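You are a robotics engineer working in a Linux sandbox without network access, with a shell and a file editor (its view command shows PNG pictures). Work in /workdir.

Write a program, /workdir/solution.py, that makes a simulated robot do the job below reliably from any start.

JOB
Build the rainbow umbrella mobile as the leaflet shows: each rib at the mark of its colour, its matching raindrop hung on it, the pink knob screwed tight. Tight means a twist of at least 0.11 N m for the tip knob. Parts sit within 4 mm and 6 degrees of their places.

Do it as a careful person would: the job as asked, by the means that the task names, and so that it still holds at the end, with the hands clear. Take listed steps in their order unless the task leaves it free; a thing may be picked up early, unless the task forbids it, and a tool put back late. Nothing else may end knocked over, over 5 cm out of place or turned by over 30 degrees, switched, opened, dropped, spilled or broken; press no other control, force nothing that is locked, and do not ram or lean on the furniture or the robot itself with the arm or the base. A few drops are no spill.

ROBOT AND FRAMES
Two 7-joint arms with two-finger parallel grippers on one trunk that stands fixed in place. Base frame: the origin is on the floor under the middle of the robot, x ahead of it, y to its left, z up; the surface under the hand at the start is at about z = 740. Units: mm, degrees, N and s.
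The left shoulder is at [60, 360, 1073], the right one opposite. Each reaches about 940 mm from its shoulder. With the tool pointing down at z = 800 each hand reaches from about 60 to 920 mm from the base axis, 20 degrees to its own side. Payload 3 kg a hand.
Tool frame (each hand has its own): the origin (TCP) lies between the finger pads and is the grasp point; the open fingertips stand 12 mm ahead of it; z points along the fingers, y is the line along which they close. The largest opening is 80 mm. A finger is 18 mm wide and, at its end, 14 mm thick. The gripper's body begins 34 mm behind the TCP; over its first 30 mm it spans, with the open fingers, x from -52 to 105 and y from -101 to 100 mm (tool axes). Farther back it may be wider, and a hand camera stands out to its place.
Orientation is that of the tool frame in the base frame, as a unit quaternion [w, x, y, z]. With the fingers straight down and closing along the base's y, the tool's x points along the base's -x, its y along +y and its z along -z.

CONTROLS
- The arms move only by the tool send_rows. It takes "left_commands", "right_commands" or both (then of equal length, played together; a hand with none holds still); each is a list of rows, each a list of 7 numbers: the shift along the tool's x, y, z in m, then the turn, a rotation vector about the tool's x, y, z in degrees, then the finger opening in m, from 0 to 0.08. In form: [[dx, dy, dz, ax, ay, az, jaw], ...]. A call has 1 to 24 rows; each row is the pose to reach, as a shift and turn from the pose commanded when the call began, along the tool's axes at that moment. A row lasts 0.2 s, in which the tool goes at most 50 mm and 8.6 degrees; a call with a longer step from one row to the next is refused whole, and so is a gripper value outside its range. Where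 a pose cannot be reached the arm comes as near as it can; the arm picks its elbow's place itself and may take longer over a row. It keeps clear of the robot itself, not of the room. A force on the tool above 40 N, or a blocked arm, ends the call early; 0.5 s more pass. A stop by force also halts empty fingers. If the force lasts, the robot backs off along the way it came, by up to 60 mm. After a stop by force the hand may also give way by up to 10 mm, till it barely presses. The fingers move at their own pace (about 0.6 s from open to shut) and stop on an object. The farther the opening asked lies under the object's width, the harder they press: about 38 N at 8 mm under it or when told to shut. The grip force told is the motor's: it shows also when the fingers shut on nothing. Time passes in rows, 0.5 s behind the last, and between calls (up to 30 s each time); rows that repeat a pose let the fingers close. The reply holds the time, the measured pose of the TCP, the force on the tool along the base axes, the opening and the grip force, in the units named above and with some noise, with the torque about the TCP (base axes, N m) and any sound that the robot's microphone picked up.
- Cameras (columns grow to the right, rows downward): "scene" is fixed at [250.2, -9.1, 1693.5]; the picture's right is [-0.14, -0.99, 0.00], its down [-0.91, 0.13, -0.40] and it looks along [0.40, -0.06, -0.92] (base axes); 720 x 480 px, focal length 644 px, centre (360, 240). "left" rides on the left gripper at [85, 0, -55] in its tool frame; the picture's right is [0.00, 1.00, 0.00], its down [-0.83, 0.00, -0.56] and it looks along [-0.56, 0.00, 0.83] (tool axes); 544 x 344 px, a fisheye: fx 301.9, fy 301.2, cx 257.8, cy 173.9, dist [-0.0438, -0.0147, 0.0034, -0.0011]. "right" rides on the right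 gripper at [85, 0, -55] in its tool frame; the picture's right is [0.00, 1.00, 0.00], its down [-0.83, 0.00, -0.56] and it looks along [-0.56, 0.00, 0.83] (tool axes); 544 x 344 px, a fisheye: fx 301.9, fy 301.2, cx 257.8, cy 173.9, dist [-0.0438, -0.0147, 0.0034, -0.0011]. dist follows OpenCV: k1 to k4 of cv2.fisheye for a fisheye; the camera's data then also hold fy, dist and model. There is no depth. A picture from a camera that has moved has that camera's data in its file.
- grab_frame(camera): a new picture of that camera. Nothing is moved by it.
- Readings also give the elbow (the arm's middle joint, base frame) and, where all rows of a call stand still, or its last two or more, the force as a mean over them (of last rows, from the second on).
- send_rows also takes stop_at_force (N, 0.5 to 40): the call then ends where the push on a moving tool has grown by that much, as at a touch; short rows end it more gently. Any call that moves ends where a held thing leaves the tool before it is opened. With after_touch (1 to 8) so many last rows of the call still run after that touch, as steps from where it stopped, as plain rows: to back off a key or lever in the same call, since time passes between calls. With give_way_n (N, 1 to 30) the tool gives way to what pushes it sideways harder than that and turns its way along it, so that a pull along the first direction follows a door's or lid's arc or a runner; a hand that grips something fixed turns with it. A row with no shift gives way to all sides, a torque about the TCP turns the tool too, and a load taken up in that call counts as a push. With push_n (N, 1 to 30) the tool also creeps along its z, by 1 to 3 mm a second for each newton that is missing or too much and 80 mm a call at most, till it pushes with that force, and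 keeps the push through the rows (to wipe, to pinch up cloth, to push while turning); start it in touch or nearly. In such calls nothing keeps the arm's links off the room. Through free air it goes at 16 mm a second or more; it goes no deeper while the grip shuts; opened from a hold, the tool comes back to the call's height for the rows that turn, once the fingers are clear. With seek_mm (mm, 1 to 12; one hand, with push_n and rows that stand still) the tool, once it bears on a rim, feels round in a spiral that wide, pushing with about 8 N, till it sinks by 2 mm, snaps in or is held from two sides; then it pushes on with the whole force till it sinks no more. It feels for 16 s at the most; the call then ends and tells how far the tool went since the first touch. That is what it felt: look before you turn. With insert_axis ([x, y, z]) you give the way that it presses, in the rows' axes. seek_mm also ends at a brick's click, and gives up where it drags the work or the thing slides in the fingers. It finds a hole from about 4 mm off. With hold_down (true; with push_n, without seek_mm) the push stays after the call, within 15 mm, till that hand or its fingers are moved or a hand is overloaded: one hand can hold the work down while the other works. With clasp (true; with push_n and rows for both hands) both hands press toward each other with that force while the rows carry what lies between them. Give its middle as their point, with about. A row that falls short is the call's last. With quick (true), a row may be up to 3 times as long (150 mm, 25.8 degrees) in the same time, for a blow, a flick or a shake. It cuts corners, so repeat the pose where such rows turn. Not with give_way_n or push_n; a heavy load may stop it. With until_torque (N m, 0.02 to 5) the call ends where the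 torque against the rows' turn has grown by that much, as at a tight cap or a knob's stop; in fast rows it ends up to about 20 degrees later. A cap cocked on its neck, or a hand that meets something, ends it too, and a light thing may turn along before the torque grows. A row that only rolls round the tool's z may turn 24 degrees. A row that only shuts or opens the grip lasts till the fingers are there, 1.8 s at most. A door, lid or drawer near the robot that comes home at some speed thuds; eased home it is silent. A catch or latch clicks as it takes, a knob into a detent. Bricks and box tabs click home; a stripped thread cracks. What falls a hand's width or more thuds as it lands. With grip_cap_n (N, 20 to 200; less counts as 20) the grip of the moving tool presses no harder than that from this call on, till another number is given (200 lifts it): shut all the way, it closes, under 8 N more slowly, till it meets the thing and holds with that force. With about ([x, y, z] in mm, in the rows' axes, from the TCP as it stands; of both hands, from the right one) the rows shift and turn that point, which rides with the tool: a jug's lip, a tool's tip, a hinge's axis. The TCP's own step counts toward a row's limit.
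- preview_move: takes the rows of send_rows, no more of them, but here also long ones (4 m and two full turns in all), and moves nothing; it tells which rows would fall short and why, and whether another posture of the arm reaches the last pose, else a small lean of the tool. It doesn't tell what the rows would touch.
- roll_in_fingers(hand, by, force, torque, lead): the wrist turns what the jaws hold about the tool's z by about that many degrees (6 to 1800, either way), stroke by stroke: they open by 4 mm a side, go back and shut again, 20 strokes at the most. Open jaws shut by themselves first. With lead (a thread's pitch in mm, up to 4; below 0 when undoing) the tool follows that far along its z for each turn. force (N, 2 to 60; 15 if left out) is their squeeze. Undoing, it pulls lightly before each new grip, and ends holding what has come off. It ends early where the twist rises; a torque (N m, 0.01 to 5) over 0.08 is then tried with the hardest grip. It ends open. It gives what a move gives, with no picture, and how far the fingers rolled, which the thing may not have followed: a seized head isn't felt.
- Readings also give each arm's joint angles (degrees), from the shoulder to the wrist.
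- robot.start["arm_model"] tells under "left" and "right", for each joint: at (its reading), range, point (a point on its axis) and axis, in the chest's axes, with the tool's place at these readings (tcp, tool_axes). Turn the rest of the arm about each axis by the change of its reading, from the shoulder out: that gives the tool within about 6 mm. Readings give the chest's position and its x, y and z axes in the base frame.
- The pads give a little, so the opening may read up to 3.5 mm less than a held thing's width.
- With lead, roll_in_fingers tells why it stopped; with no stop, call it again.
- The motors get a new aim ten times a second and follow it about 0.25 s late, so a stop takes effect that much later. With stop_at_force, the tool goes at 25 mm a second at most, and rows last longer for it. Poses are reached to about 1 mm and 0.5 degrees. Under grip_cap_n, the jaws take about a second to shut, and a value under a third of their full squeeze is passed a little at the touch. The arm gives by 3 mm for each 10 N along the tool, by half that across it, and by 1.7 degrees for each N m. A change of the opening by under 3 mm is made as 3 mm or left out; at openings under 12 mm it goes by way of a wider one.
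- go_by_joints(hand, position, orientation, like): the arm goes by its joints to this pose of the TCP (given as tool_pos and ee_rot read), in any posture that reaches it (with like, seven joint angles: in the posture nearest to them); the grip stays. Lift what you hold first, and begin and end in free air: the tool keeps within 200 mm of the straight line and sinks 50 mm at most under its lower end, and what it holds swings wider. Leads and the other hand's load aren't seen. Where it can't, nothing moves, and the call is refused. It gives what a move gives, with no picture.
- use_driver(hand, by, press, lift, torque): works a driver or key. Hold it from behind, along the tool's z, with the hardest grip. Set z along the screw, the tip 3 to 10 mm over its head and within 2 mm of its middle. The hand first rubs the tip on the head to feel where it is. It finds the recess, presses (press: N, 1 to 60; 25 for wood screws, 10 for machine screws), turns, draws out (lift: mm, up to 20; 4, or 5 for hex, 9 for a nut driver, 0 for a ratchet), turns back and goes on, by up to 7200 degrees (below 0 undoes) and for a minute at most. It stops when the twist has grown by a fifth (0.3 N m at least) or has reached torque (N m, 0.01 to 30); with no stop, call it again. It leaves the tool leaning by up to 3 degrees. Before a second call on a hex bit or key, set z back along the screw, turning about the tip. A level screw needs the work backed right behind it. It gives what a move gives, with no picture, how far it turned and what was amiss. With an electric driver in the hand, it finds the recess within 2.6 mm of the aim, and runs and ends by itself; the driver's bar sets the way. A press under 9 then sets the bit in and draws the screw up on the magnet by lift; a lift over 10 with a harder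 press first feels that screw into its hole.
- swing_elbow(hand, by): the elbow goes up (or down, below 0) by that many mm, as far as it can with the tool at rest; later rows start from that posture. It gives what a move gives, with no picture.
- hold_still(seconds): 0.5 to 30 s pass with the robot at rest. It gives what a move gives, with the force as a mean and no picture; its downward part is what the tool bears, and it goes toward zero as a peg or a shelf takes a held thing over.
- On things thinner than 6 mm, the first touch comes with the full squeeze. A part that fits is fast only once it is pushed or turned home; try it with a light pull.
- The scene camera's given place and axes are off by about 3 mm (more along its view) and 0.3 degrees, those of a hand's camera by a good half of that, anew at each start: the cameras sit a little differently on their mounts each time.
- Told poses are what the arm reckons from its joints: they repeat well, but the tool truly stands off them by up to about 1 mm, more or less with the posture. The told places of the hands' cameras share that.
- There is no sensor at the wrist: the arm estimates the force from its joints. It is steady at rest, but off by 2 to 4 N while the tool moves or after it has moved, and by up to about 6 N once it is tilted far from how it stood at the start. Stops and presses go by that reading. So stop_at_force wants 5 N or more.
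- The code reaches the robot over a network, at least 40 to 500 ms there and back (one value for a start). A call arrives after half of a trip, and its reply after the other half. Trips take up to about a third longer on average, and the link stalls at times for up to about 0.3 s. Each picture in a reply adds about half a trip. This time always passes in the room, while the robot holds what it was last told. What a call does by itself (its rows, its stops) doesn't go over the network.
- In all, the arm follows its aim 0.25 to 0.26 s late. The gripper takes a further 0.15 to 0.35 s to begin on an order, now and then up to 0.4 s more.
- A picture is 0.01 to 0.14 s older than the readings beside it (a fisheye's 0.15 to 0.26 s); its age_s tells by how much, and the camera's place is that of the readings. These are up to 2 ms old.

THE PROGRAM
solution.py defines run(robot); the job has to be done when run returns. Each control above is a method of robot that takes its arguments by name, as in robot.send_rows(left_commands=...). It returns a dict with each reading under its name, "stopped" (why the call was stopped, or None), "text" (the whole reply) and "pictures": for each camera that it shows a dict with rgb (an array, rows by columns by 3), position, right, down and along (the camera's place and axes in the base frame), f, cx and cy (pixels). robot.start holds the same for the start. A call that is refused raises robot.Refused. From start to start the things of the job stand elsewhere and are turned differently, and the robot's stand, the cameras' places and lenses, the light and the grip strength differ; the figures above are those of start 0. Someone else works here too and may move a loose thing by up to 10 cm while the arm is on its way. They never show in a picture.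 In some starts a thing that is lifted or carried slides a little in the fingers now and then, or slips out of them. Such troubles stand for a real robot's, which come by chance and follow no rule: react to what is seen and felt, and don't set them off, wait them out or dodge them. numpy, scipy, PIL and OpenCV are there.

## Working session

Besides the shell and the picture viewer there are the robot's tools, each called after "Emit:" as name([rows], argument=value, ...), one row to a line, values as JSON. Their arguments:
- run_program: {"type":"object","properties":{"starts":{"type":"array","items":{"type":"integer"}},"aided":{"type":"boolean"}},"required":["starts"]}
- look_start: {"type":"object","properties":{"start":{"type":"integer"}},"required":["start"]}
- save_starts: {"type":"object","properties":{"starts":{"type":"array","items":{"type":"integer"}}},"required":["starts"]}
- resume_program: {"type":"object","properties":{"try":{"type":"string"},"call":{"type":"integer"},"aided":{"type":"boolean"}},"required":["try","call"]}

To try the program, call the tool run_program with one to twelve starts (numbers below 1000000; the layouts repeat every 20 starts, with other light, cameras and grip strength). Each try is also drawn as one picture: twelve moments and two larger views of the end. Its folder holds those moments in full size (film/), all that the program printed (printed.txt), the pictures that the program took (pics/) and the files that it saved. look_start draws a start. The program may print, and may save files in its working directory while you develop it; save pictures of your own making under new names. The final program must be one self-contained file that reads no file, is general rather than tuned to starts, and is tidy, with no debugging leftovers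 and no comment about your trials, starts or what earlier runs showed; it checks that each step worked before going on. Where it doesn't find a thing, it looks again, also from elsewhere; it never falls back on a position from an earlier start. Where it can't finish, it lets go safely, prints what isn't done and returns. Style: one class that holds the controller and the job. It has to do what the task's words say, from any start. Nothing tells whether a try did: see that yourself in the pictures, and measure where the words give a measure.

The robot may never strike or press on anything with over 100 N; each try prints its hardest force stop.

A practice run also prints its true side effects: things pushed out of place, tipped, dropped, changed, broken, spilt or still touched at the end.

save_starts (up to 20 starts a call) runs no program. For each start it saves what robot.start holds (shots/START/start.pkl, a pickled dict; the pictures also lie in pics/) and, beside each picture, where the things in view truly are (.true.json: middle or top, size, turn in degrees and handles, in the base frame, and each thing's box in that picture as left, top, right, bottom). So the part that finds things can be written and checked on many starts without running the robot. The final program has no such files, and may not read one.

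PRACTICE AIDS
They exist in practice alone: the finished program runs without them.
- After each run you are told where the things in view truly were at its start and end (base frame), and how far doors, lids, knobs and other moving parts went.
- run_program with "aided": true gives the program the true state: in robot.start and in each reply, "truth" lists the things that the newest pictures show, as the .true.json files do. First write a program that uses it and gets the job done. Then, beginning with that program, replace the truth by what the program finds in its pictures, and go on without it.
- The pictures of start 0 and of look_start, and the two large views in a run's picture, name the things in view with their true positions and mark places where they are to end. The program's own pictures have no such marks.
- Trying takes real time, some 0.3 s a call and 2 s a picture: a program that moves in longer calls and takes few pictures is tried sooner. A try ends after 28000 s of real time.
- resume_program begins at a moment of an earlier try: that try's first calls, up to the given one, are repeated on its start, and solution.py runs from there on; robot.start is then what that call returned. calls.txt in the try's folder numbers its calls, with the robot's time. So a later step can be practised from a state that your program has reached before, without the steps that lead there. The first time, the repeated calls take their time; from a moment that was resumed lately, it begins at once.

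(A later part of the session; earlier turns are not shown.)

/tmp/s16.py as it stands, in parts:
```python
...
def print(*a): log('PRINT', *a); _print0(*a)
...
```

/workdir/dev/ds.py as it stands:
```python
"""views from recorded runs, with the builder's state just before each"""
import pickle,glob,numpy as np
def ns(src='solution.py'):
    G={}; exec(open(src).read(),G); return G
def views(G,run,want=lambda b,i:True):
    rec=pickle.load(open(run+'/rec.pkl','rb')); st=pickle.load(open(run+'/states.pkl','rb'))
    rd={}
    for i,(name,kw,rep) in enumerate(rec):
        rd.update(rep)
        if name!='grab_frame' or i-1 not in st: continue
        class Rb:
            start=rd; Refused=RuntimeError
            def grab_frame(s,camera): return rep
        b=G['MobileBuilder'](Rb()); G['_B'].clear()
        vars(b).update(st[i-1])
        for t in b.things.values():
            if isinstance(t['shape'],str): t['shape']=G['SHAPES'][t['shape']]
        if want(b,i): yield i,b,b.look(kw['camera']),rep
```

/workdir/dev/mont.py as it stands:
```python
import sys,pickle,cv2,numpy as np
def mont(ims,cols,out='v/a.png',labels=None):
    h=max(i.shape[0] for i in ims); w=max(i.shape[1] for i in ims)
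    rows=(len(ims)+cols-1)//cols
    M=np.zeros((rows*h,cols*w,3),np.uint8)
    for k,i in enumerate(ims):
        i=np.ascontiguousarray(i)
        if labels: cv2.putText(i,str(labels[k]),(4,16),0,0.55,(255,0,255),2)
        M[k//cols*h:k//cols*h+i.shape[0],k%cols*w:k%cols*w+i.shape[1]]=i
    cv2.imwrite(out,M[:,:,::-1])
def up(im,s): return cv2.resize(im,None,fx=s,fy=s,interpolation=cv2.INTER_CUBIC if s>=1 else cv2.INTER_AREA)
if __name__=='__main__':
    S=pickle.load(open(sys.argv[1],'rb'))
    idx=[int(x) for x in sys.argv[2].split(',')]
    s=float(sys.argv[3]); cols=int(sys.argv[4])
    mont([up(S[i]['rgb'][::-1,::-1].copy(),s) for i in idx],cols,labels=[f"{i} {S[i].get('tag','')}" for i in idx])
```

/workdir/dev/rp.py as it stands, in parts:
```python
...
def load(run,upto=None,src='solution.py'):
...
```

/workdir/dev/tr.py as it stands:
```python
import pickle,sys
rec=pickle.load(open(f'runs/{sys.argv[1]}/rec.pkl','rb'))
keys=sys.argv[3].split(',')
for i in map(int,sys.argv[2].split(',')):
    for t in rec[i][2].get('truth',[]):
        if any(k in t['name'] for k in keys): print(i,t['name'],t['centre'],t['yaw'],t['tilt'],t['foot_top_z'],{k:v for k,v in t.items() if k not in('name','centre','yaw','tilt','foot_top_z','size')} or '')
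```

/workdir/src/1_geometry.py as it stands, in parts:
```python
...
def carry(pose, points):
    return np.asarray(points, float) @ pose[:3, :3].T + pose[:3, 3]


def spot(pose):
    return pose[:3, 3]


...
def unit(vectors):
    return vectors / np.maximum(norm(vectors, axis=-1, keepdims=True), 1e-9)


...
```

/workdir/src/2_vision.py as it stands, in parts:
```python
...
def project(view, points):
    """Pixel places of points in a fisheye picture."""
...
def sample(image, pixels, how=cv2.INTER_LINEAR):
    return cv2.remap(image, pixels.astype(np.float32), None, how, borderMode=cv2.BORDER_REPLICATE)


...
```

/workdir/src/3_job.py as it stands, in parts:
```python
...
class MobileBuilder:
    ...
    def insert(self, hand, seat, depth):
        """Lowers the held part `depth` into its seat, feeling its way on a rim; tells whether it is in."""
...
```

View /workdir/start0/pics/000_scene.png

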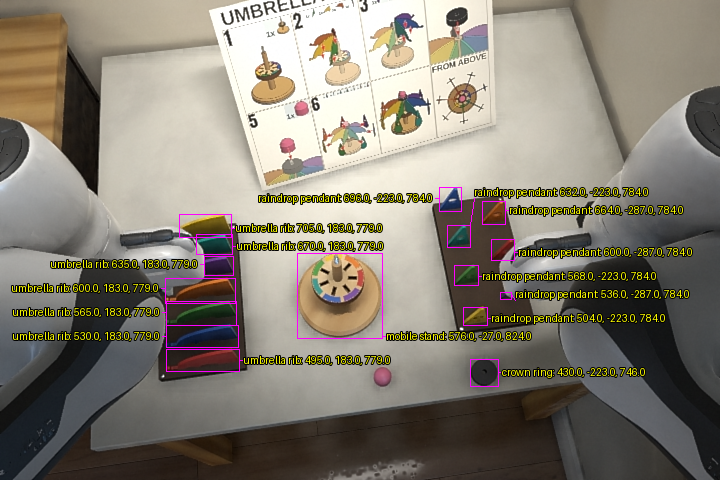

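```bash
cd /workdir; awk '/===== hang_raindrop orange/,/===== hang_raindrop yellow/' runs/016_start305/log.txt | cut -c1-210 | head -75
```

```text
===== hang_raindrop orange raindrop
#282 send r 4  p [603.7  57.4 960.2] F [ 1.3 -0.6 -0.1] M -0.05 w 17.8 t 936.3 
#283 send r 11  p [ 662.2 -286.9  959.1] F [-0.7  0.7 -0.5] M 0.05 w 17.8 t 939.0 
#284 send r 4  p [ 662.8 -286.9  872.4] F [-2.1  1.7  0.2] M 0.02 w 17.8 t 940.4 
#285 picture right
   fit168 raindrop 1 x6 v1 d [ 1.29  1.34 -1.05  0.02 -0.05 -0.14] share 0.96 n 416 at [ 664.4 -287.9  786.2  -90.    -0.1   -0.1]
   fit169 raindrop 1 x1 v1 d [-0.24 -0.13  0.09 -0.21 -0.65 -0.05] share 0.99 n 83 at [ 664.3 -287.6  786.3  -90.    -0.7   -0.3]
#286 send r 13 {'stop_at_force': 8.0} p [ 664.4 -286.8  821.7] F [ 0.5 -0.4  0.4] M 0.03 w 17.8 t 943.8 
#287 send r 2  p [ 664.4 -286.8  821.8] F [ 0.3 -0.4  0.3] M 0.03 w 4.0 t 945.2 
#288 send r 4  p [ 665.3 -286.3  846.5] F [ 0.3  0.3 -0.4] M -0.11 w 4.0 t 946.7 
#289 send r 6  p [ 665.2 -286.6 1014.8] F [-1.3 -1.1 -1.5] M 0.03 w 4.0 t 948.5 
#290 send r 12  p [ 503.9   94.8 1014.1] F [ 0.8 -0.2  1. ] M 0.05 w 4.0 t 951.5 
#291 picture right
   fit170 stand None x11 v1 d [-4.13  0.59  0.09 -0.02  0.04  0.52] share 0.49 n 449 at [532.8 -39.2 828.1  52.4   0.   -0. ]
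   fit171 stand None x11 v1 d [ 0.85 -2.89  0.1  -0.02  0.04  2.42] share 0.49 n 451 at [532.8 -39.2 828.1  52.4   0.   -0. ]
   fit172 stand None x11 v1 d [-6.29  6.86  0.08 -0.02  0.04 -2.57] share 0.49 n 449 at [532.8 -39.2 828.1  52.4   0.   -0. ]
   fit173 stand None x11 v1 d [ 9.26  5.55  0.08 -0.02  0.04 -2.58] share 0.49 n 450 at [532.8 -39.2 828.1  52.4   0.   -0. ]
   fit174 stand None x11 v1 d [  8.16 -12.68   0.11  -0.01   0.04   7.43] share 0.49 n 451 at [532.7 -39.2 828.1  52.4   0.   -0. ]
   fit175 stand None x1 v1 d [ 0.29  1.58 -0.08 -0.    0.   -0.11] share 0.97 n 32 at [531.7 -38.  827.9  52.3   0.   -0. ]
   far end [-0.17  0.   -0.09]
   fit176 rib 1 x1 v1 d [-0.4  -0.13  0.03  0.23 -1.1  -0.83] share 0.96 n 135 at [526.9 -18.  828.  102.9   0.4   0.2]
#292 send r 9  p [501.4  92.6 865.5] F [ 0.6 -0.5  0.5] M 0.06 w 4.0 t 955.5 
#293 picture right
   fit177 rib 1 x1 v2 d [-0.11 -0.05  0.88  0.   -0.82 -0.77] share 0.73 n 214 at [526.8 -17.7 828.8 103.    0.7  -0. ]
   far end [-0.21  0.   -0.11]
#294 send r 3 {'stop_at_force': 8.0} p [502.6  89.4 865.3] F [ 1.   0.4 -0.3] M 0.03 w 4.0 t 956.8 
#295 send r 3  p [502.   89.  866.1] F [0.2 0.2 0. ] M 0.05 w 4.0 t 958.0 
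#296 send r 15 {'stop_at_force': 6.0} p [504.2  78.2 865.9] F [-0.8 -0.2 -0.3] M 0.06 w 4.0 t 960.7 STOP stopped in row 11 (right hand): the force on the tool changed by as much as was asked; the
#297 picture right
   fit178 rib 1 x1 v1 d [-7.11  0.   -0.04 -0.06 -0.03 -0.07] share 0.62 n 75 at [528.4 -24.6 828.8 102.9   0.6  -0.1]
#298 send r 14  p [497.9 105.8 865.4] F [-0.7 -0.2  0.8] M 0.0 w 4.0 t 964.3 
PRINT orange raindrop: the orange raindrop did not go over its hook
#299 send r 15  p [ 498.   105.5 1015.3] F [ 0.7  0.2 -0.8] M -0.09 w 4.0 t 967.9 
#300 send r 9  p [ 547.5 -156.8 1020.2] F [-0.3 -0.4  0.4] M 0.06 w 4.0 t 970.3 
#301 go_b r 0 {'hand': 'right', 'position': [547.5, -156.8, 1020.2], 'orientation': [0.0, 0.002, 1.0, -0.002], 'like': [22.711364377770295, 0.0, 0.0, 126.4, 0.0, 53.7, 23.0]} p [ 547.5 -156.4 1020.1] F [-0.3 -0
#302 send l 18  p [ 533.     8.1 1094.3] F [-1.5  0.7  0.4] M 0.05 w 15.8 t 975.9 
#303 go_b l 0 {'hand': 'left', 'position': [533.0, 8.1, 1094.3], 'orientation': [0.205, 0.675, 0.678, -0.207], 'like': [26.39088419848929, -1.0, 0.0, 122.2, 0.0, 47.4, -83.8]} p [ 532.8    8.5 1094.3] F [-1.6  
#304 picture left
#305 go_b l 0 {'hand': 'left', 'position': [532.8, 8.5, 1094.3], 'orientation': [0.205, 0.675, 0.678, -0.207], 'like': [26.361649734853195, -1.1, 0.0, 122.3, 0.0, 47.4, -83.8]} p [ 532.8    8.5 1094.3] F [-1.4 
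#306 send l 18  p [ 339.8  340.  1130.1] F [-1.1  1.  -0.5] M 0.23 w 15.8 t 982.0 
   fit179 raindrop 1 x1 v1 d [ 4.16 -0.01 -1.73  0.    6.22  0.  ] share 0.09 n 8 at [ 543.4 -156.8 1021.7  179.9   -6.2 -179.8]
   fit180 raindrop 1 x1 v1 d [-2.26  0.01  1.23 -0.    5.93  0.  ] share 0.16 n 16 at [ 549.9 -156.8 1018.8  179.9   -5.9 -179.8]
   fit181 raindrop 1 x1 v1 d [-8.14  0.02  0.78 -0.    5.79 -0.  ] share 0.18 n 18 at [ 555.7 -156.8 1019.2  179.9   -5.8 -179.8]
   fit182 raindrop 1 x1 v1 d [ 1.5  -0.05  0.95 -0.01  9.37  0.  ] share 0.95 n 80 at [ 546.1 -156.8 1019.1  179.8   -9.4 -179.8]
   fit183 raindrop 1 x1 v1 d [ 1.46 -0.05  0.94 -0.01 -0.57  0.01] share 0.95 n 80 at [ 546.1 -156.8 1019.1  179.9    0.6 -179.8]
   fit184 raindrop 1 x1 v1 d [  1.43  -0.04   0.94  -0.01 -10.53   0.01] share 0.95 n 80 at [ 546.2 -156.8 1019.1  179.9   10.5 -179.8]
   fit185 raindrop 1 x1 v1 d [  1.62  -0.12   0.89   0.   -20.65  -0.01] share 0.95 n 92 at [ 546.  -156.9 1019.1  180.    20.7 -179.8]
   fit186 raindrop 1 x1 v1 d [-1.82 -0.01 -3.65  0.    3.48  0.  ] share 0.10 n 10 at [ 549.4 -156.8 1023.6  179.9   -3.5 -179.8]
   fit187 raindrop 1 x1 v1 d [  1.08  -0.    -1.65  -0.   -11.31   0.  ] share 0.15 n 15 at [ 546.5 -156.8 1021.6  179.9   11.3 -179.8]
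#307 picture right
   far end [-1.05  0.   -0.56]
#308 send r 4  p [ 547.5 -157.  1045.3] F [1.4 0.1 0.3] M 0.1 w 4.0 t 983.7 
#309 go_b r 0 {'hand': 'right', 'position': [547.5, -157.0, 1045.3], 'orientation': [0.0, 0.002, 1.0, -0.002], 'like': [22.6913594733738, -1.8, 0.0, 124.5, 0.0, 57.3, 23.5]} p [ 547.4 -157.  1045.3] F [1.4 0.1 
#310 send r 8  p [ 504.1   86.6 1014.4] F [ 0.2 -0.2  0.4] M -0.07 w 4.0 t 987.2 
#311 picture right
   fit188 stand None x11 v1 d [-2.99 -6.27  0.16  0.02  0.05  0.98] share 0.54 n 495 at [534.8 -44.2 828.2  53.3   0.    0. ]
   fit189 stand None x1 v1 d [ 0.05  1.1  -0.06 -0.   -0.   -0.08] share 0.97 n 34 at [534.  -43.5 828.1  53.2   0.    0. ]
   far end [0.07 0.   0.04]
   fit190 rib 1 x1 v1 d [-1.03 -0.2   0.04  0.19 -1.34 -1.16] share 0.92 n 128 at [529.1 -24.1 828.2 103.5   0.2   0.2]
#312 send r 9  p [503.8  86.3 866.9] F [0.3 0.5 0.6] M 0.02 w 4.0 t 989.9 
#313 picture right
   fit191 rib 1 x1 v2 d [-1.04 -0.48 -0.12  0.08 -1.31 -1.  ] share 0.89 n 261 at [529.4 -24.1 828.  103.6   0.2   0.1]
   far end [0.04 0.   0.02]
#314 send r 3 {'stop_at_force': 8.0} p [504.2  82.6 866. ] F [-0.3  0.7  0.2] M 0.07 w 4.0 t 991.3 
#315 send r 3  p [505.   81.7 866. ] F [-0.5 -0.2  0.1] M 0.1 w 4.0 t 992.5 
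#316 send r 14 {'stop_at_force': 6.0} p [508.1  66.7 867.1] F [-1.2  1.1 -1.9] M 0.09 w 4.0 t 995.8 STOP stopped in row 14 (right hand): the force on the tool changed by as much as was asked; the
#317 picture right
   fit192 rib 1 x1 v1 d [-11.53  -0.19  -0.04  -0.09  -0.13  -0.71] share 0.74 n 80 at [532.3 -35.2 828.  102.9   0.1   0. ]
#318 send r 14  p [502.1  93.6 866.9] F [-0.6 -1.8 -1.8] M -0.08 w 4.0 t 999.3 
PRINT orange raindrop: the orange raindrop did not go over its hook
#319 send r 15  p [ 501.5   94.  1015.3] F [-0.6  0.3 -1.9] M -0.02 w 4.0 t 1003.0 
#320 send r 8  p [ 548.  -156.7 1019.6] F [-1.   0.8  0.3] M -0.05 w 4.0 t 1005.1 
#321 go_b r 0 {'hand': 'right', 'position': [548.0, -156.7, 1019.6], 'orientation': [0.002, 0.0, 1.0, 0.0], 'like': [22.651591798925697, 0.0, 0.0, 126.6, 0.0, 53.3, 22.7]} p [ 548.  -156.4 1019.6] F [-0.8  1.  
#322 send l 18  p [ 533.1    7.5 1095.1] F [-1.6  1.3 -1.4] M -0.05 w 15.8 t 1010.9 
#323 go_b l 0 {'hand': 'left', 'position': [533.1, 7.5, 1095.1], 'orientation': [0.206, 0.676, 0.676, -0.206], 'like': [26.45228520132661, -1.0, 0.0, 122.1, 0.0, 47.4, -84.0]} p [ 533.1    7.6 1095.1] F [-1.6  
```

```bash
cd /workdir; python3 dev/tr.py 016_start305 285,291,293,297,311,313,317 raindrop,rib | grep -v rack | awk '{print}' | python3 -c "
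import sys,re
for l in sys.stdin:
    m=re.findall(r'\[([^\]]*)\]',l); c=[float(x) for x in m[0].split(',')]
    if (abs(c[0]-515)<30 and c[1]>0 and c[1]<120) or (abs(c[0]-664)<5 and c[1]<-280): print(l.strip()[:200])
"; python3 dev/rp.py pics 016_start305 293,297,313,317 2 1.6
```

```text
285 umbrella rib [519.0, 23.0, 850.0] 103.0 1 [813.0, 886.0]
285 raindrop pendant [664.0, -287.0, 784.0] -90.0 0 [743.0, 826.0]
291 umbrella rib [519.0, 23.0, 850.0] 103.0 1 [813.0, 886.0]
291 raindrop pendant [504.0, 94.0, 977.0] -166.0 2 [935.0, 1018.0]
293 umbrella rib [519.0, 23.0, 850.0] 103.0 1 [813.0, 886.0]
293 raindrop pendant [503.0, 83.0, 829.0] -167.0 15 [789.0, 870.0]
297 umbrella rib [521.0, 16.0, 850.0] 103.0 1 [813.0, 886.0]
297 raindrop pendant [506.0, 69.0, 830.0] -167.0 16 [789.0, 871.0]
311 umbrella rib [521.0, 16.0, 850.0] 103.0 1 [813.0, 886.0]
311 raindrop pendant [503.0, 86.0, 977.0] -167.0 1 [936.0, 1018.0]
313 umbrella rib [521.0, 16.0, 850.0] 103.0 1 [813.0, 886.0]
313 raindrop pendant [505.0, 77.0, 831.0] -167.0 15 [790.0, 871.0]
317 umbrella rib [523.0, 5.0, 850.0] 102.0 0 [814.0, 886.0]
317 raindrop pendant [509.0, 57.0, 831.0] -166.0 15 [791.0, 872.0]
```

View /workdir/v/a.png

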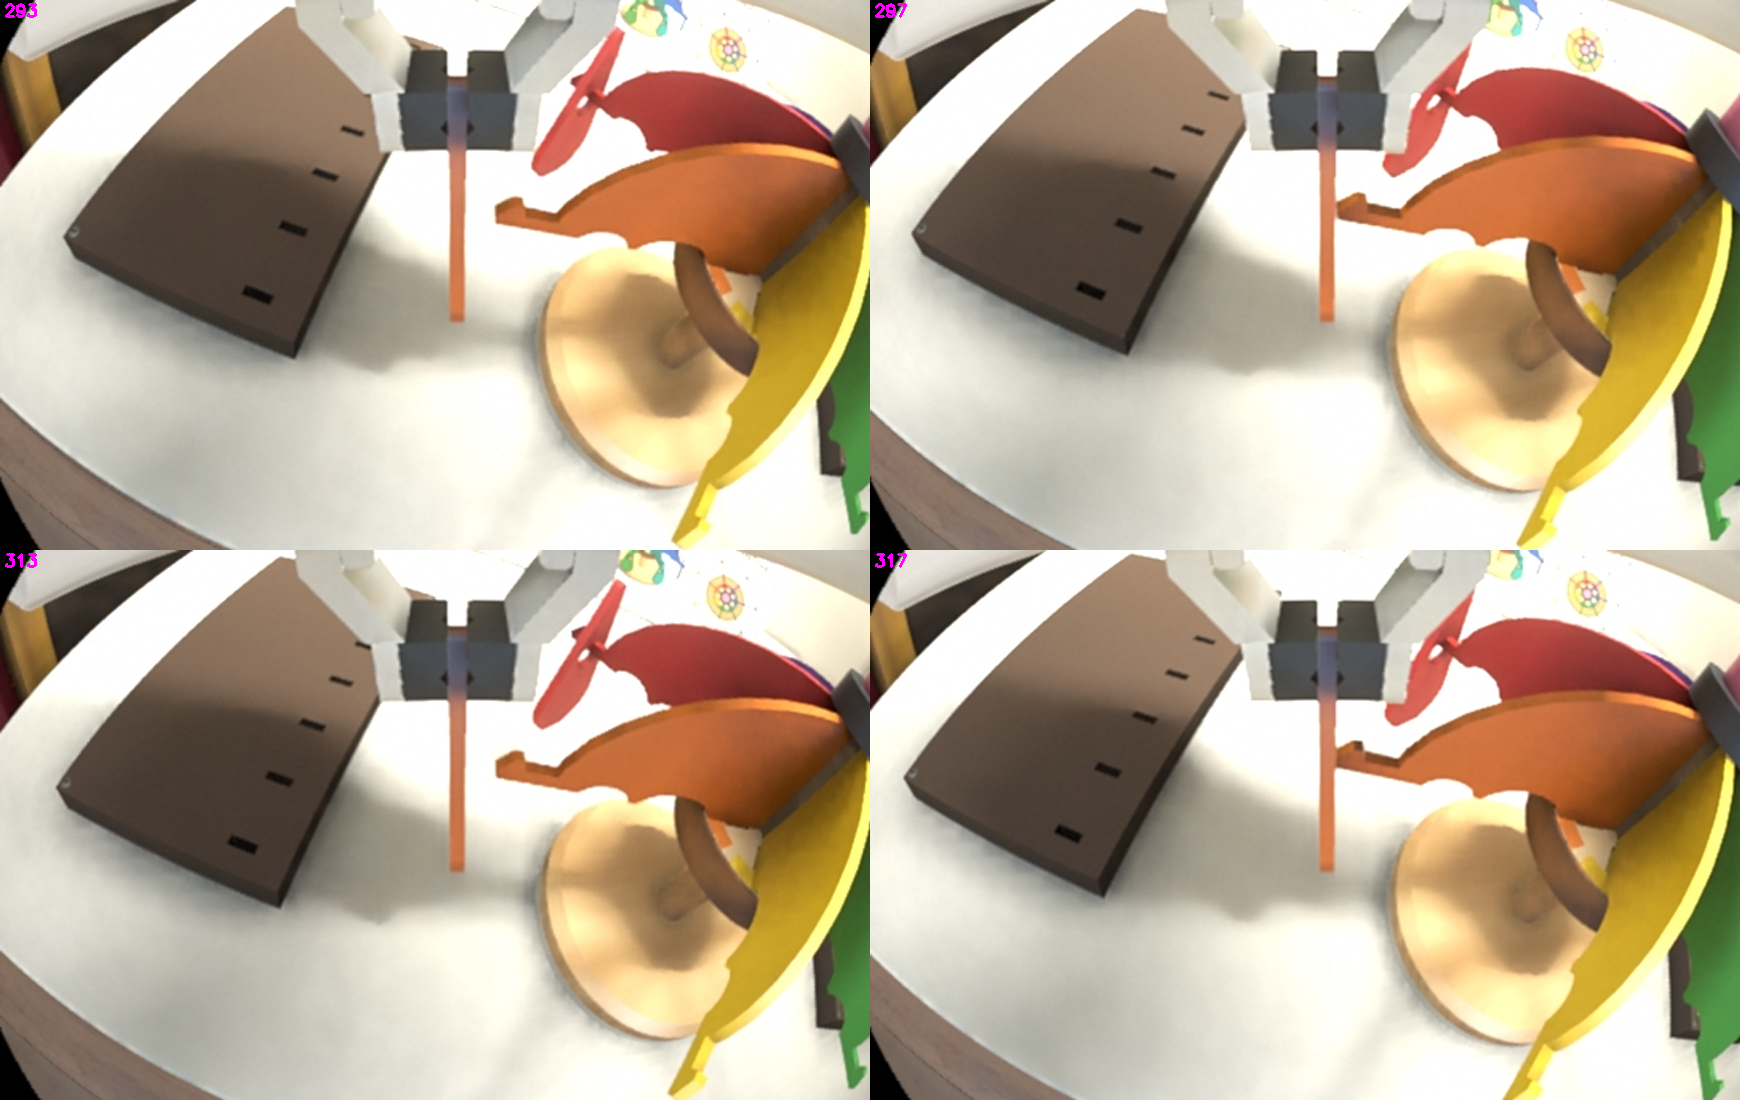

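```bash
cd /workdir; cat > dev/th.py <<'E'
"""true minus estimated place of the held drop relative to its rib, in the rib's frame, at the low view"""
import pickle,sys,glob,numpy as np
np.set_printoptions(suppress=True,precision=1,linewidth=200)
A=[]
for run in sorted(sum([glob.glob('runs/'+g) for g in sys.argv[1:]],[])):
    rec=pickle.load(open(run+'/rec.pkl','rb')); st=pickle.load(open(run+'/states.pkl','rb')); out=[]
    for i,(name,kw,rep) in enumerate(rec):
        if name!='grab_frame' or i not in st or not rep.get('truth'): continue
        s=st[i]; h=s['held'].get('right')
        if not h or 'raindrop' not in h[0]: continue
        P=s['things'][h[0]]['pose']; Rb=s['things'][h[0].replace('raindrop','rib')]['pose']
        rel=np.linalg.inv(Rb)@P
        if not (100<rel[0,3]<110 and abs(rel[2,3])<10): continue
        T=rep['truth']; cd=P[:3,:3]@(0,0,-3.4)+P[:3,3]; cr=Rb[:3,:3]@(40.5,0,22)+Rb[:3,3]
        d=min((t for t in T if 'drop' in t['name']),key=lambda t:np.linalg.norm(np.array(t['centre'])-cd))
        r=min((t for t in T if 'rib' in t['name']),key=lambda t:np.linalg.norm(np.array(t['centre'])-cr))
        ed=Rb[:3,:3].T@(d['centre']-cd); er=Rb[:3,:3].T@(r['centre']-cr)
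        sag=np.degrees(-Rb[2,0]); dy=(r['yaw']-np.degrees(np.arctan2(Rb[1,0],Rb[0,0]))+90)%180-90
        e=ed-er-np.array([0,52*np.radians(dy),-52*np.radians(r['tilt']-sag)])
        A.append([*ed,*er,r['tilt']-sag,dy,*e]); out.append(f"{h[0][:3]} {e}")
    print(run[5:],*out)
A=np.array(A); print(len(A)); np.set_printoptions(precision=2); print('drop xyz, rib xyz, sag, yaw, rel xyz'); print(A.mean(0)); print(A.std(0))
E
python3 dev/th.py '016_*' '015_*'; grep -c "did not go over" runs/016_*/log.txt | grep -v ':0'; grep -h "did not go over" runs/016_*/log.txt
```

```text
015_start200 red [1.1 1.1 0.3] ora [ 0.9 -0.1 -0.2] yel [-0.6 -1.5  0.9] gre [ 0.6 -0.7  0.1] tea [-0.7  0.8 -0.4] blu [0.9 0.4 0.7] pur [2.7 1.1 1.1] pur [1.4 1.9 2.3]
015_start201
015_start204 red [-1.  -1.  -0.9] yel [ 0.9 -0.1 -0.5] gre [ 1.8 -0.5  0.3] tea [-0.1  0.2 -1.3] blu [-0.7  0.5 -1.6] pur [-1.4 -1.  -1.1]
015_start207 red [-0.5  0.2 -0.7] ora [-0.   0.1  0.6] yel [ 0.7 -1.1  0.7] gre [ 1.  -0.6  0.2] tea [0.7 1.1 0.6] blu [-0.9  1.5  1.4] pur [-0.2  0.5  2. ]
015_start209
015_start211
015_start212
015_start216
016_start302 red [-0.8  1.   1.9] ora [-1.   0.8  1.2] yel [ 0.9 -0.1  0.3] gre [ 0.5 -0.2  0.5] tea [ 1.7 -0.7  0.6] blu [ 1.3 -1.1  0.8] pur [-0.3  1.   0. ]
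016_start303 red [-0.8 -0.3  0.5] ora [0.4 0.3 0.8] yel [ 1.8 -0.4  0.3] gre [ 0.3  0.4 -1.1] tea [ 1.2 -0.1 -0.1] blu [ 0.4 -1.1  0.8] pur [-2.1  2.1 -3. ]
016_start305 red [ 1.7  0.1 -1.2] ora [-0.2  1.8  1.5] ora [0.4 2.  2.4]
016_start306 red [1.  0.2 0. ] ora [ 1.2 -0.4 -0.5] yel [0.5 0.8 1.1] gre [ 0.5 -0.5  0.2] tea [-1.2 -0.9 -0.6] blu [ 0.6 -0.5  1.5] pur [-0.4  0.5  0.1]
016_start308 red [-0.6  0.4 -0.1] ora [ 1.1 -0.   0.3] yel [ 0.4 -1.2 -0.6] gre [ 1.4 -0.1  0.4] tea [0.6 0.4 0.8] blu [0.2 1.5 1.3] pur [-1.9 -2.  -3.1]
016_start310 red [ 0.6 -0.7 -0.4] ora [ 0.2 -1.9  0.1] yel [-1.  -0.6 -2.8] yel [ 1.  -2.   1.3] yel [ 0.4 -0.1  1.1] gre [-0.6  0.5 -0.1] tea [-0.4  0.1 -1.2] blu [-0.5  1.7 -2. ] pur [ 0.4 -0.3 -0.4]
016_start313
016_start314 red [-0.1 -0.4  1.5] ora [0.3 0.5 1.1] yel [1.5 1.1 1.6] gre [0.6 0.8 0.7] tea [ 0.8 -1.2  0.5] blu [ 0.3 -1.9  1.9] blu [ 1.  -0.7  0.6] pur [ 0.6 -0.8  1.4]
016_start315
016_start317 red [-0.6 -1.6  0.4] red [-2.4  0.  -3.9]
016_start318 red [1.5 1.4 1.4] ora [-0.5  1.1  0.4] yel [ 0.3  0.4 -0. ] gre [ 0.   0.2 -0.8] tea [ 1.4 -0.9  0.6] blu [ 1.7 -1.3  0.7] pur [ 0.7 -0.7  0.5]
016_start319
78
drop xyz, rib xyz, sag, yaw, rel xyz
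[ 0.35 -0.01  1.36  0.07  0.09  1.07 -0.1  -0.09  0.28 -0.01  0.2 ]
[0.45 0.87 0.98 0.85 1.04 0.66 0.55 0.63 0.96 0.98 1.2 ]
runs/016_start305/log.txt:2
runs/016_start310/log.txt:1
runs/016_start314/log.txt:1
PRINT orange raindrop: the orange raindrop did not go over its hook
PRINT orange raindrop: the orange raindrop did not go over its hook
PRINT yellow raindrop: the yellow raindrop did not go over its hook
PRINT blue raindrop: the blue raindrop did not go over its hook
```

```bash
cd /workdir; cat dev/slides.py; python3 dev/slides.py 2>&1 | head -40; for r in 302 310 314 317 303; do echo "== $r"; grep "far end" runs/016_start$r/log.txt | sed 's/   far end//' | tr -d '\n' | cut -c1-1200; echo; done
```

```text
import pickle,sys,glob,numpy as np
from scipy.spatial.transform import Rotation as R
np.set_printoptions(suppress=True,precision=1,linewidth=200)
for run in sorted(glob.glob('runs/016_*')):
    try: rec=pickle.load(open(run+'/rec.pkl','rb')); st=pickle.load(open(run+'/states.pkl','rb'))
    except Exception as e: print(run,'-'); continue
    rd={}; n=0; out=[]
    for i,(name,kw,rep) in enumerate(rec):
        rd.update(rep)
        if rep.get('stopped') and 'left the tool' in str(rep['stopped']): out.append(f"#{i} SLIPOUT {[v[0] for v in st[i-1]['held'].values()]} z={rep['left_tool_pos'][2]},{rep['right_tool_pos'][2]}")
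        if name!='grab_frame' or 'truth' not in rep or i-1 not in st: continue
        for hand,(nm,grip) in st[i-1]['held'].items():
            kind=nm.split()[-1]
            if kind=='stand': continue
            P=st[i-1]['things'][nm]['pose']
            c={'rib':(40.8,0,23),'raindrop':(0,0,-2),'ring':(0,0,6),'knob':(0,0,12)}[kind]
            c=P[:3,:3]@c+P[:3,3]
            cand=[t for t in rep['truth'] if {'rib':'rib','raindrop':'drop','ring':'ring','knob':'knob'}[kind] in t['name'] and 'rack' not in t['name']]
            if not cand: continue
            t=min(cand,key=lambda t:np.linalg.norm(np.array(t['centre'])-c))
            d=P[:3,:3].T@(np.array(t['centre'])-c)
            tilt=np.degrees(np.arccos(abs(P[2,2])))
            if np.linalg.norm(d)<30:
                n+=1
                if np.linalg.norm(d)>3 or abs(t['tilt']-tilt)>2: out.append(f"#{i} {nm} {d} tilt {t['tilt']} vs {tilt:.0f}")
    print(run,len(rec),n,*out,sep=' | ')
runs/016_start302 | 427 | 40
runs/016_start303 | 410 | 40 | #307 yellow raindrop [-0.5  0.4 -4.8] tilt 3 vs 3 | #311 yellow raindrop [-0.5 -0.2 -7.6] tilt 0 vs 0 | #398 purple raindrop [-2.1 -0.6 -2.3] tilt 16 vs 16 | #402 purple raindrop [-1.8  0.  -2.7] tilt 16 vs 16
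runs/016_start305 | 340 | 32
runs/016_start306 | 420 | 43
runs/016_start308 | 383 | 37
runs/016_start310 | 478 | 49 | #167 purple rib [-0.8 -0.4 -5.5] tilt 1 vs 0 | #169 purple rib [-0.3  0.1 -5.7] tilt 1 vs 0 | #352 yellow raindrop [-1.  -0.1 -3. ] tilt 16 vs 16
runs/016_start313 | 258 | 24 | #101 yellow rib [-1.3 -0.5 -4.9] tilt 2 vs 0 | #106 yellow rib [-1.1 -0.4 -6.1] tilt 1 vs 0 | #111 yellow rib [-0.8  0.2 -3.4] tilt 1 vs 0 | #113 yellow rib [ 0.   0.3 -4.4] tilt 1 vs 0 | #190 purple rib [ -1.3   0.5 -17.1] tilt 0 vs 0 | #192 purple rib [ -1.4   0.5 -17.5] tilt 1 vs 0 | #199 purple rib [ -0.4   0.4 -17.5] tilt 1 vs 0
runs/016_start314 | 393 | 42
runs/016_start315 | 229 | 16
runs/016_start317 | 366 | 54 | #333 red raindrop [-0.5 -0.3 -3.6] tilt 16 vs 16 | #338 red raindrop [-0.9 -0.6 -4.2] tilt 0 vs 0 | #343 red raindrop [ 0.5  0.5 -4.2] tilt 1 vs 1 | #347 red raindrop [ 0.5 -0.6 -3.5] tilt 0 vs 0
runs/016_start318 | 446 | 44 | #95 yellow rib [-2.6  0.2 -6.9] tilt 3 vs 0 | #102 yellow rib [-1.9  0.1 -7.4] tilt 3 vs 0 | #166 SLIPOUT ['blue rib'] z=830.8,1130.1
runs/016_start319 | 215 | 16
== 302
 [-0.11  0.   -0.01] [-0.22  0.   -0.02] [ 0.22 -0.    0.02] [-0.23  0.   -0.02] [-0.1  -0.   -0.01] [0.2  0.   0.02] [-0.3  -0.   -0.02] [-0.04 -0.   -0.  ] [-0.08  0.   -0.01] [ 0.06 -0.    0.01] [-0.55  0.   -0.04] [-0.17  0.   -0.01] [ 0.16 -0.    0.01] [-0.34  0.   -0.03] [-1.82 -0.   -1.  ] [ 0.71 -0.    0.41] [ 0.25 -0.    0.14] [-0.04 -0.   -0.02] [-0.22  0.   -0.13] [ 0.34 -0.    0.19] [ 0.71 -0.    0.4 ] [-0.41 -0.   -0.23] [-0.14  0.   -0.08] [-0.17  0.   -0.09] [-0.95  0.   -0.52] [0.07 0.   0.04] [ 0.18 -0.    0.1 ] [-0.18  0.   -0.1 ] [ 0.13 -0.    0.07] [-0.04 -0.   -0.02]

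== 310
 [-0.76 -0.   -0.07] [ 0.14 -0.    0.01] [0.22 0.   0.02] [-0.34 -0.   -0.03] [-0.42  0.   -0.04] [ 0.13 -0.    0.01] [-0.85  0.   -0.07] [ 0.31 -0.    0.03] [ 0.05 -0.    0.  ] [-0.29  0.   -0.02] [-0.8   0.   -0.07] [ 0.25 -0.    0.03] [-0.62 -0.   -0.05] [ 0.05 -0.    0.  ] [ 0.26 -0.    0.14] [ 0.09 -0.    0.05] [-0.94  0.   -0.51] [ 0.15 -0.    0.09] [ 1.62 -0.    0.9 ] [-0.48  0.   -0.26] [ 0.04 -0.    0.02] [ 1.55 -0.    0.84] [-0.52  0.   -0.27] [ 0.04 -0.    0.02] [ 0.08 -0.    0.04] [-0.71  0.   -0.37] [0.02 0.   0.01] [-0.16  0.   -0.09] [ 1.   -0.    0.55] [-0.13  0.   -0.07] [ 0.47 -0.    0.25] [-0.25  0.   -0.13] [-0.55  0.   -0.29] [0. 0. 0.] [ 1.02 -0.    0.57] [ 0.39 -0.    0.22]

== 314
 [-0.04 -0.   -0.  ] [-0.06 -0.   -0.01] [-0.75 -0.   -0.07] [ 0.09 -0.    0.01] [-0.51  0.   -0.04] [ 0.42 -0.    0.04] [0.43 0.   0.04] [-0.08 -0.   -0.01] [0.27 0.   0.02] [-0.14 -0.   -0.01] [-0.27  0.   -0.03] [-0.23 -0.   -0.02] [-0.12 -0.   -0.01] [ 0.07 -0.    0.01] [-1.02 -0.   -0.57] [0.18 0.   0.1 ] [0.02 0.   0.01] [ 0.08 -0.    0.05] [-0.08 -0.   -0.05] [-0.23  0.   -0.13] [-0.66 -0.   -0.37] [-0.2  -0.   -0.11] [-0.42 -0.   -0.23] [ 0.1  -0.    0.05] [0.55 0.   0.32] [-0.46 -0.   -0.26] [1.07 0.   0.63] [ 0.82 -0.    0.48] [0.25 0.   0.14] [ 0.45 -0.    0.25] [-0.23  0.   -0.13]

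== 317
 [-1.4  -0.   -0.13] [0.88 0.   0.1 ] [-0.08 -0.   -0.01] [-0.3  -0.   -0.03] [-0.9  -0.   -0.09] [-0.19 -0.   -0.02] [-0.88 -0.   -0.07] [0.3  0.   0.03] [0.32 0.   0.03] [0.14 0.   0.01] [0.05 0.   0.  ] [0.06 0.   0.01] [-0.89  0.   -0.08] [-0.14 -0.   -0.01] [-0.61 -0.   -0.05] [-0.37 -0.   -0.03] [1.11 0.   0.63] [-1.17 -0.   -0.65] [-0.02  0.   -0.01] [1.91 0.   1.09] [ 0.61 -0.    0.35] [2.19 0.   1.25] [-0.23  0.   -0.13] [-0.97  0.   -0.54] [1.6  0.   0.91] [-0.54  0.   -0.3 ] [1.28 0.   0.72] [-0.06 -0.   -0.03] [1.3  0.   0.74] [-0.33 -0.   -0.19] [-0.58 -0.   -0.33] [0.98 0.   0.56] [1.45 0.   0.81] [-0.17 -0.   -0.09] [2.51 0.   1.37] [-0.31 -0.   -0.16] [1.58 0.   0.83] [-0.33  0.   -0.17] [-0.58  0.   -0.29]

== 303
 [-0.17  0.   -0.01] [0.36 0.   0.03] [-0.46  0.   -0.04] [0.21 0.   0.02] [-0.44 -0.   -0.03] [0.39 0.   0.03] [-0.39 -0.   -0.03] [0.02 0.   0.  ] [0.34 0.   0.03] [-0.07 -0.   -0.01] [-0.02 -0.   -0.  ] [-0.09 -0.   -0.01] [0.29 0.   0.02] [-0.24 -0.   -0.02] [0.48 0.   0.27] [0.04 0.   0.02] [0.63 0.   0.36] [-0.36  0.   -0.2 ] [ 2.36 -0.    1.31] [-0.44 -0.   -0.23] [-0.11  0.   -0.06] [-0.26 -0.   -0.14] [-0.63  0.   -0.35] [-0.28  0.   -0.16] [ 0.58 -0.    0.33] [-0.11 -0.   -0.06] [0.61 0.   0.34] [-0.32 -0.   -0.18] [0.61 0.   0.34] [-0.06  0.   -0.03]
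```

```bash
cd /workdir; cat > dev/tip.py <<'E'
import sys,pickle; sys.path.insert(0,'dev')
from mont import *
ims=[];lab=[]
for run,ids in (('016_start303',[276,278,291,293,307,311,398,402]),('016_start310',[352,335,337]),('016_start317',[266,276,333,338,343]),('016_start305',[291,293])):
    rec=pickle.load(open(f'runs/{run}/rec.pkl','rb'))
    for i in ids:
        if rec[i][0]!='grab_frame': print('no',run,i); continue
        p=rec[i][2]['pictures'][rec[i][1]['camera']]['rgb'][::-1,::-1]
        ims.append(up(p[25:215,255:318].copy(),3.6)); lab.append(f'{run[-3:]} {i}')
mont(ims,8,labels=lab)
E
python3 dev/tip.py
```

```text
no 016_start303 276
no 016_start303 278
no 016_start303 291
no 016_start310 335
no 016_start310 337
```

View /workdir/v/a.png

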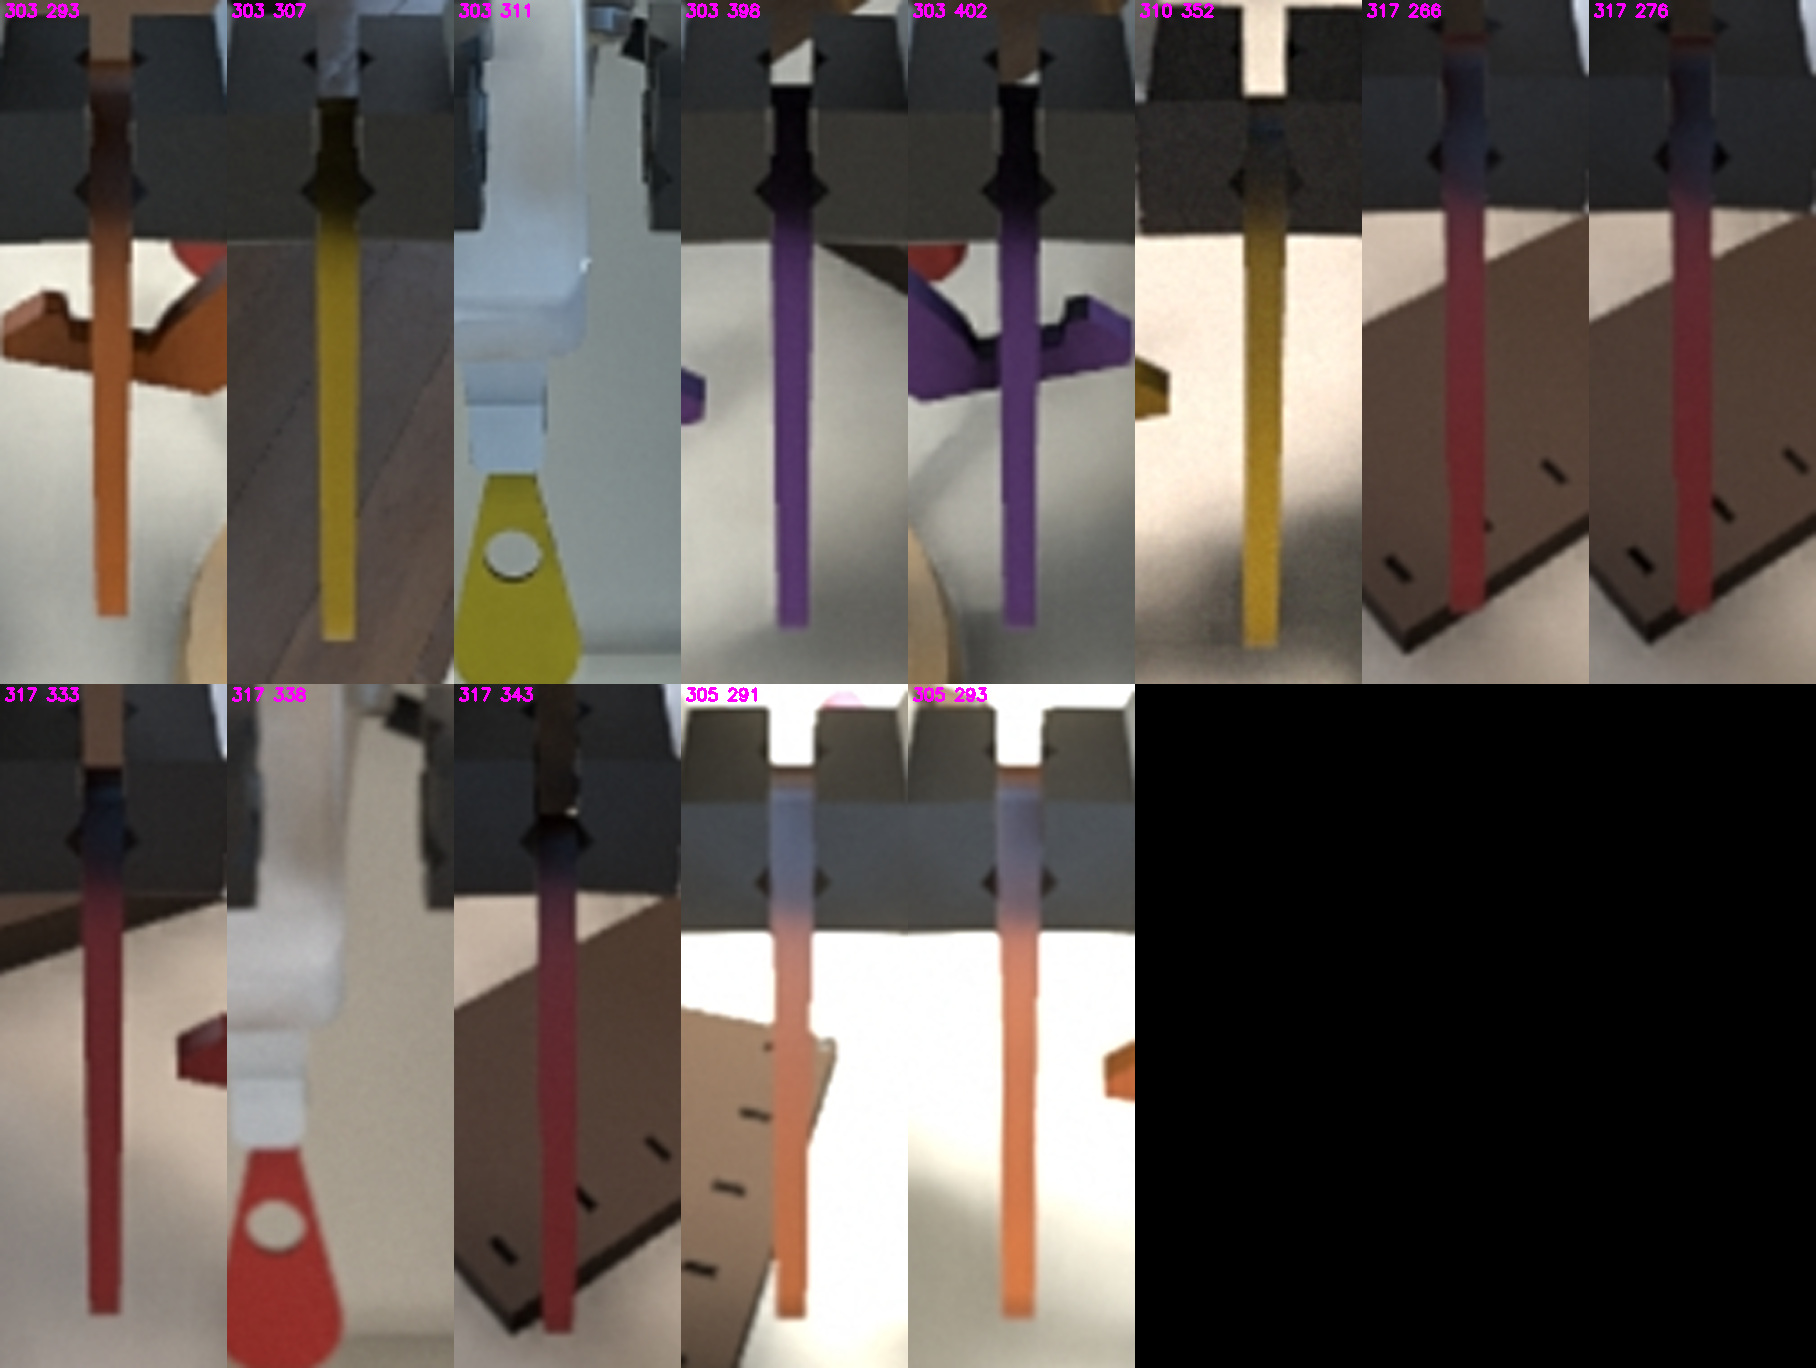

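```bash
cd /workdir; cat > dev/fe2.py <<'E'
import sys,glob; sys.path.insert(0,'dev')
from ds import *
G=ns(); globals().update({k:G[k] for k in 'carry project unit spot sample norm'.split()})
def far2(view,item):
    points = carry(item["pose"], item["shape"]["edges"][:, 0] * [1, 0, 1])
    end, across = points[project(view, points)[:, 1].argmin()], view["tool"][:3, 1]
    onward, steps = unit(np.cross(across, end - spot(view["pose"]))), np.arange(-8.0, 8.0, 0.1)
    left, *middle, right = sample(view["rgb"], project(
        view, end + steps[:, None] * onward + np.array([-4.0, -0.7, 0.0, 0.7, 4.0])[:, None, None] * across))
    contrast = np.minimum(*(norm(np.mean(middle, 0) - side, axis=1) for side in (left, right)))
    mean = np.convolve(contrast, np.ones(20) / 20, "valid")
    k = ((mean[:-20] - mean[20:]) / (mean[:-20] + mean[20:] + 15.0)).argmax() + 20
    inner, outer = contrast[k - 20:k - 10].mean(), contrast[k + 10:k + 20].mean()
    if inner < 2 * outer + 10: return None
    return onward * (steps[k - 10] + 0.1 * np.clip((contrast[k - 10:k + 10] - outer) / (inner - outer), 0, 1).sum())
np.set_printoptions(suppress=True,precision=1,linewidth=250)
D={'rib':[],'raindrop':[]}
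for run in sorted(sum([glob.glob('runs/'+g) for g in sys.argv[1:]],[])):
    first={}; res={}
    for i,b,v,rep in views(G,run,lambda b,i:len(b.held)>0):
        h=v['hand']
        if h not in b.held: continue
        nm,grip=b.held[h]; kind=nm.split()[-1]
        if kind not in D: continue
        first.setdefault(nm,grip)
        it={**b.things[nm],'pose':v['tool']@np.linalg.inv(first[nm])}
        a,c=G['_fes0'](v,it),far2(v,it)
        f=lambda s:np.nan if s is None else np.sign(v['tool'][:3,0]@s)*norm(s)
        res.setdefault(nm,[]).append((f(a),f(c)))
    print(run[5:])
    for nm,r in res.items():
        r=np.array(r)
        if len(r)>1: D[nm.split()[-1]].append([*r[0],*(r[1]-r[0])])
        if np.isnan(r).any() or abs(r).max()>1.2: print('    ',nm,r[:,0],r[:,1])
for k,d in D.items():
    d=np.array(d); np.set_printoptions(precision=2); print(k,len(d),'median',np.nanmedian(d,0),'mad',1.48*np.nanmedian(abs(d-np.nanmedian(d,0)),0),'p90',np.nanpercentile(abs(d),90,axis=0))
E
python3 dev/fe2.py '016_*' '015_*' 2>&1 | cut -c1-260
```

```text
015_start200
     orange raindrop [0.9 0.6 0.6] [3.4 0.5 0.3]
     purple raindrop [1.4 1.3 1.4 1.4 1.4 1.4] [1.8 1.3 1.2 nan 1.3 1. ]
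015_start201
015_start204
     green raindrop [-0.3  1.1  1.2  1.4  1.4] [-0.2  1.2  1.3  1.4  1.2]
     blue raindrop [0.4 2.1 2. ] [0.3 2.  1.9]
015_start207
     red rib [-0.5 -0.5] [-0.5  nan]
     green rib [-0.4 -0.4] [ nan -0.4]
     teal raindrop [0.7 0.7 0.5] [1.8 0.5 0.4]
     blue raindrop [1.2 1.1 1. ] [0.9 1.4 0.9]
     purple raindrop [1.  1.5 1.5] [2.  1.8 1.5]
015_start209
015_start211
     green rib [0.7 0.7 0.6 0.6 0.6 0.6 0.6 0.6 0.6] [0.7 0.7 4.6 4.7 4.6 4.8 4.7 4.6 4.8]
015_start212
     teal rib [-0.5 -0.5] [ nan -0.4]
015_start216
016_start302
     red raindrop [-2.  -2.  -2.  -2.2 -2.2] [-2.  -1.9 -2.  -2.  -2.2]
     purple raindrop [-0.5 -0.5 -0.5] [-1.9 -1.1 -0.5]
016_start303
     yellow raindrop [2.2 3.3 3.5 3.4 3.3] [2.2 3.3 3.5 3.4 3.2]
016_start305
016_start306
     teal raindrop [1.3 0.7 0.7] [2.7 0.8 0.6]
     purple raindrop [1.4 1.4 1.4 1.3 1.3] [1.3 1.4 1.3 1.3 nan]
016_start308
016_start310
     yellow raindrop [0.8 0.8 0.8 2.4 2.2 2.2 2.3 2.4 2.2 2.2 2.4 2.3] [0.7 0.7 0.6 2.3 2.2 2.1 2.5 2.5 2.2 2.2 2.4 2.4]
     blue raindrop [0.4 0.4 0.4] [nan 0.4 0.2]
     purple raindrop [0.3 0.4 0.5] [ nan  0.2 -0.1]
016_start313
     red rib [-1.2 -1.3] [-1.1 -1.3]
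     yellow rib [ 0.  -0.9 -0.9 -1.6 -1.6] [-0.  -1.  -0.9 -1.6 -1.8]
016_start314
     red raindrop [-1.3 -1.4 -1.3] [-1.3 -1.2 -1.7]
     yellow raindrop [-1.  -1.2 -1.1] [ 2.7 -1.1 -1. ]
016_start315
016_start317
     red rib [-1.4 -1.4 -1.4 -1.4] [-1.3 -1.4 -1.4 -1.4]
     red raindrop [1.  0.2 0.2 1.  0.3 1.5 0.2 0.3 1.4 0.2 0.7 0.4 0.9 0.4 0.4 1.9 2.8 3.2 nan nan nan nan nan] [4.1 0.3 0.3 4.3 0.3 2.6 0.2 0.2 2.1 0.2 4.2 0.4 4.  0.4 0.4 5.1 2.9 3.1 5.6 5.3 6.6 6.5 6.5]
016_start318
     blue rib [-2. -2. -2. -2.] [-2.  -2.1 -2.  -2.1]
     orange raindrop [0.9 0.4 0.4] [4.1 0.6 0.4]
     purple raindrop [1.2 1.  1. ] [nan 1.1 0.8]
016_start319
rib 132 median [-0.36 -0.32 -0.   -0.  ] mad [0.3  0.31 0.02 0.05] p90 [0.82 0.78 0.05 0.12]
raindrop 73 median [ 0.34  0.35 -0.01  0.  ] mad [0.81 0.82 0.07 0.23] p90 [1.16 2.01 0.33 1.28]
```

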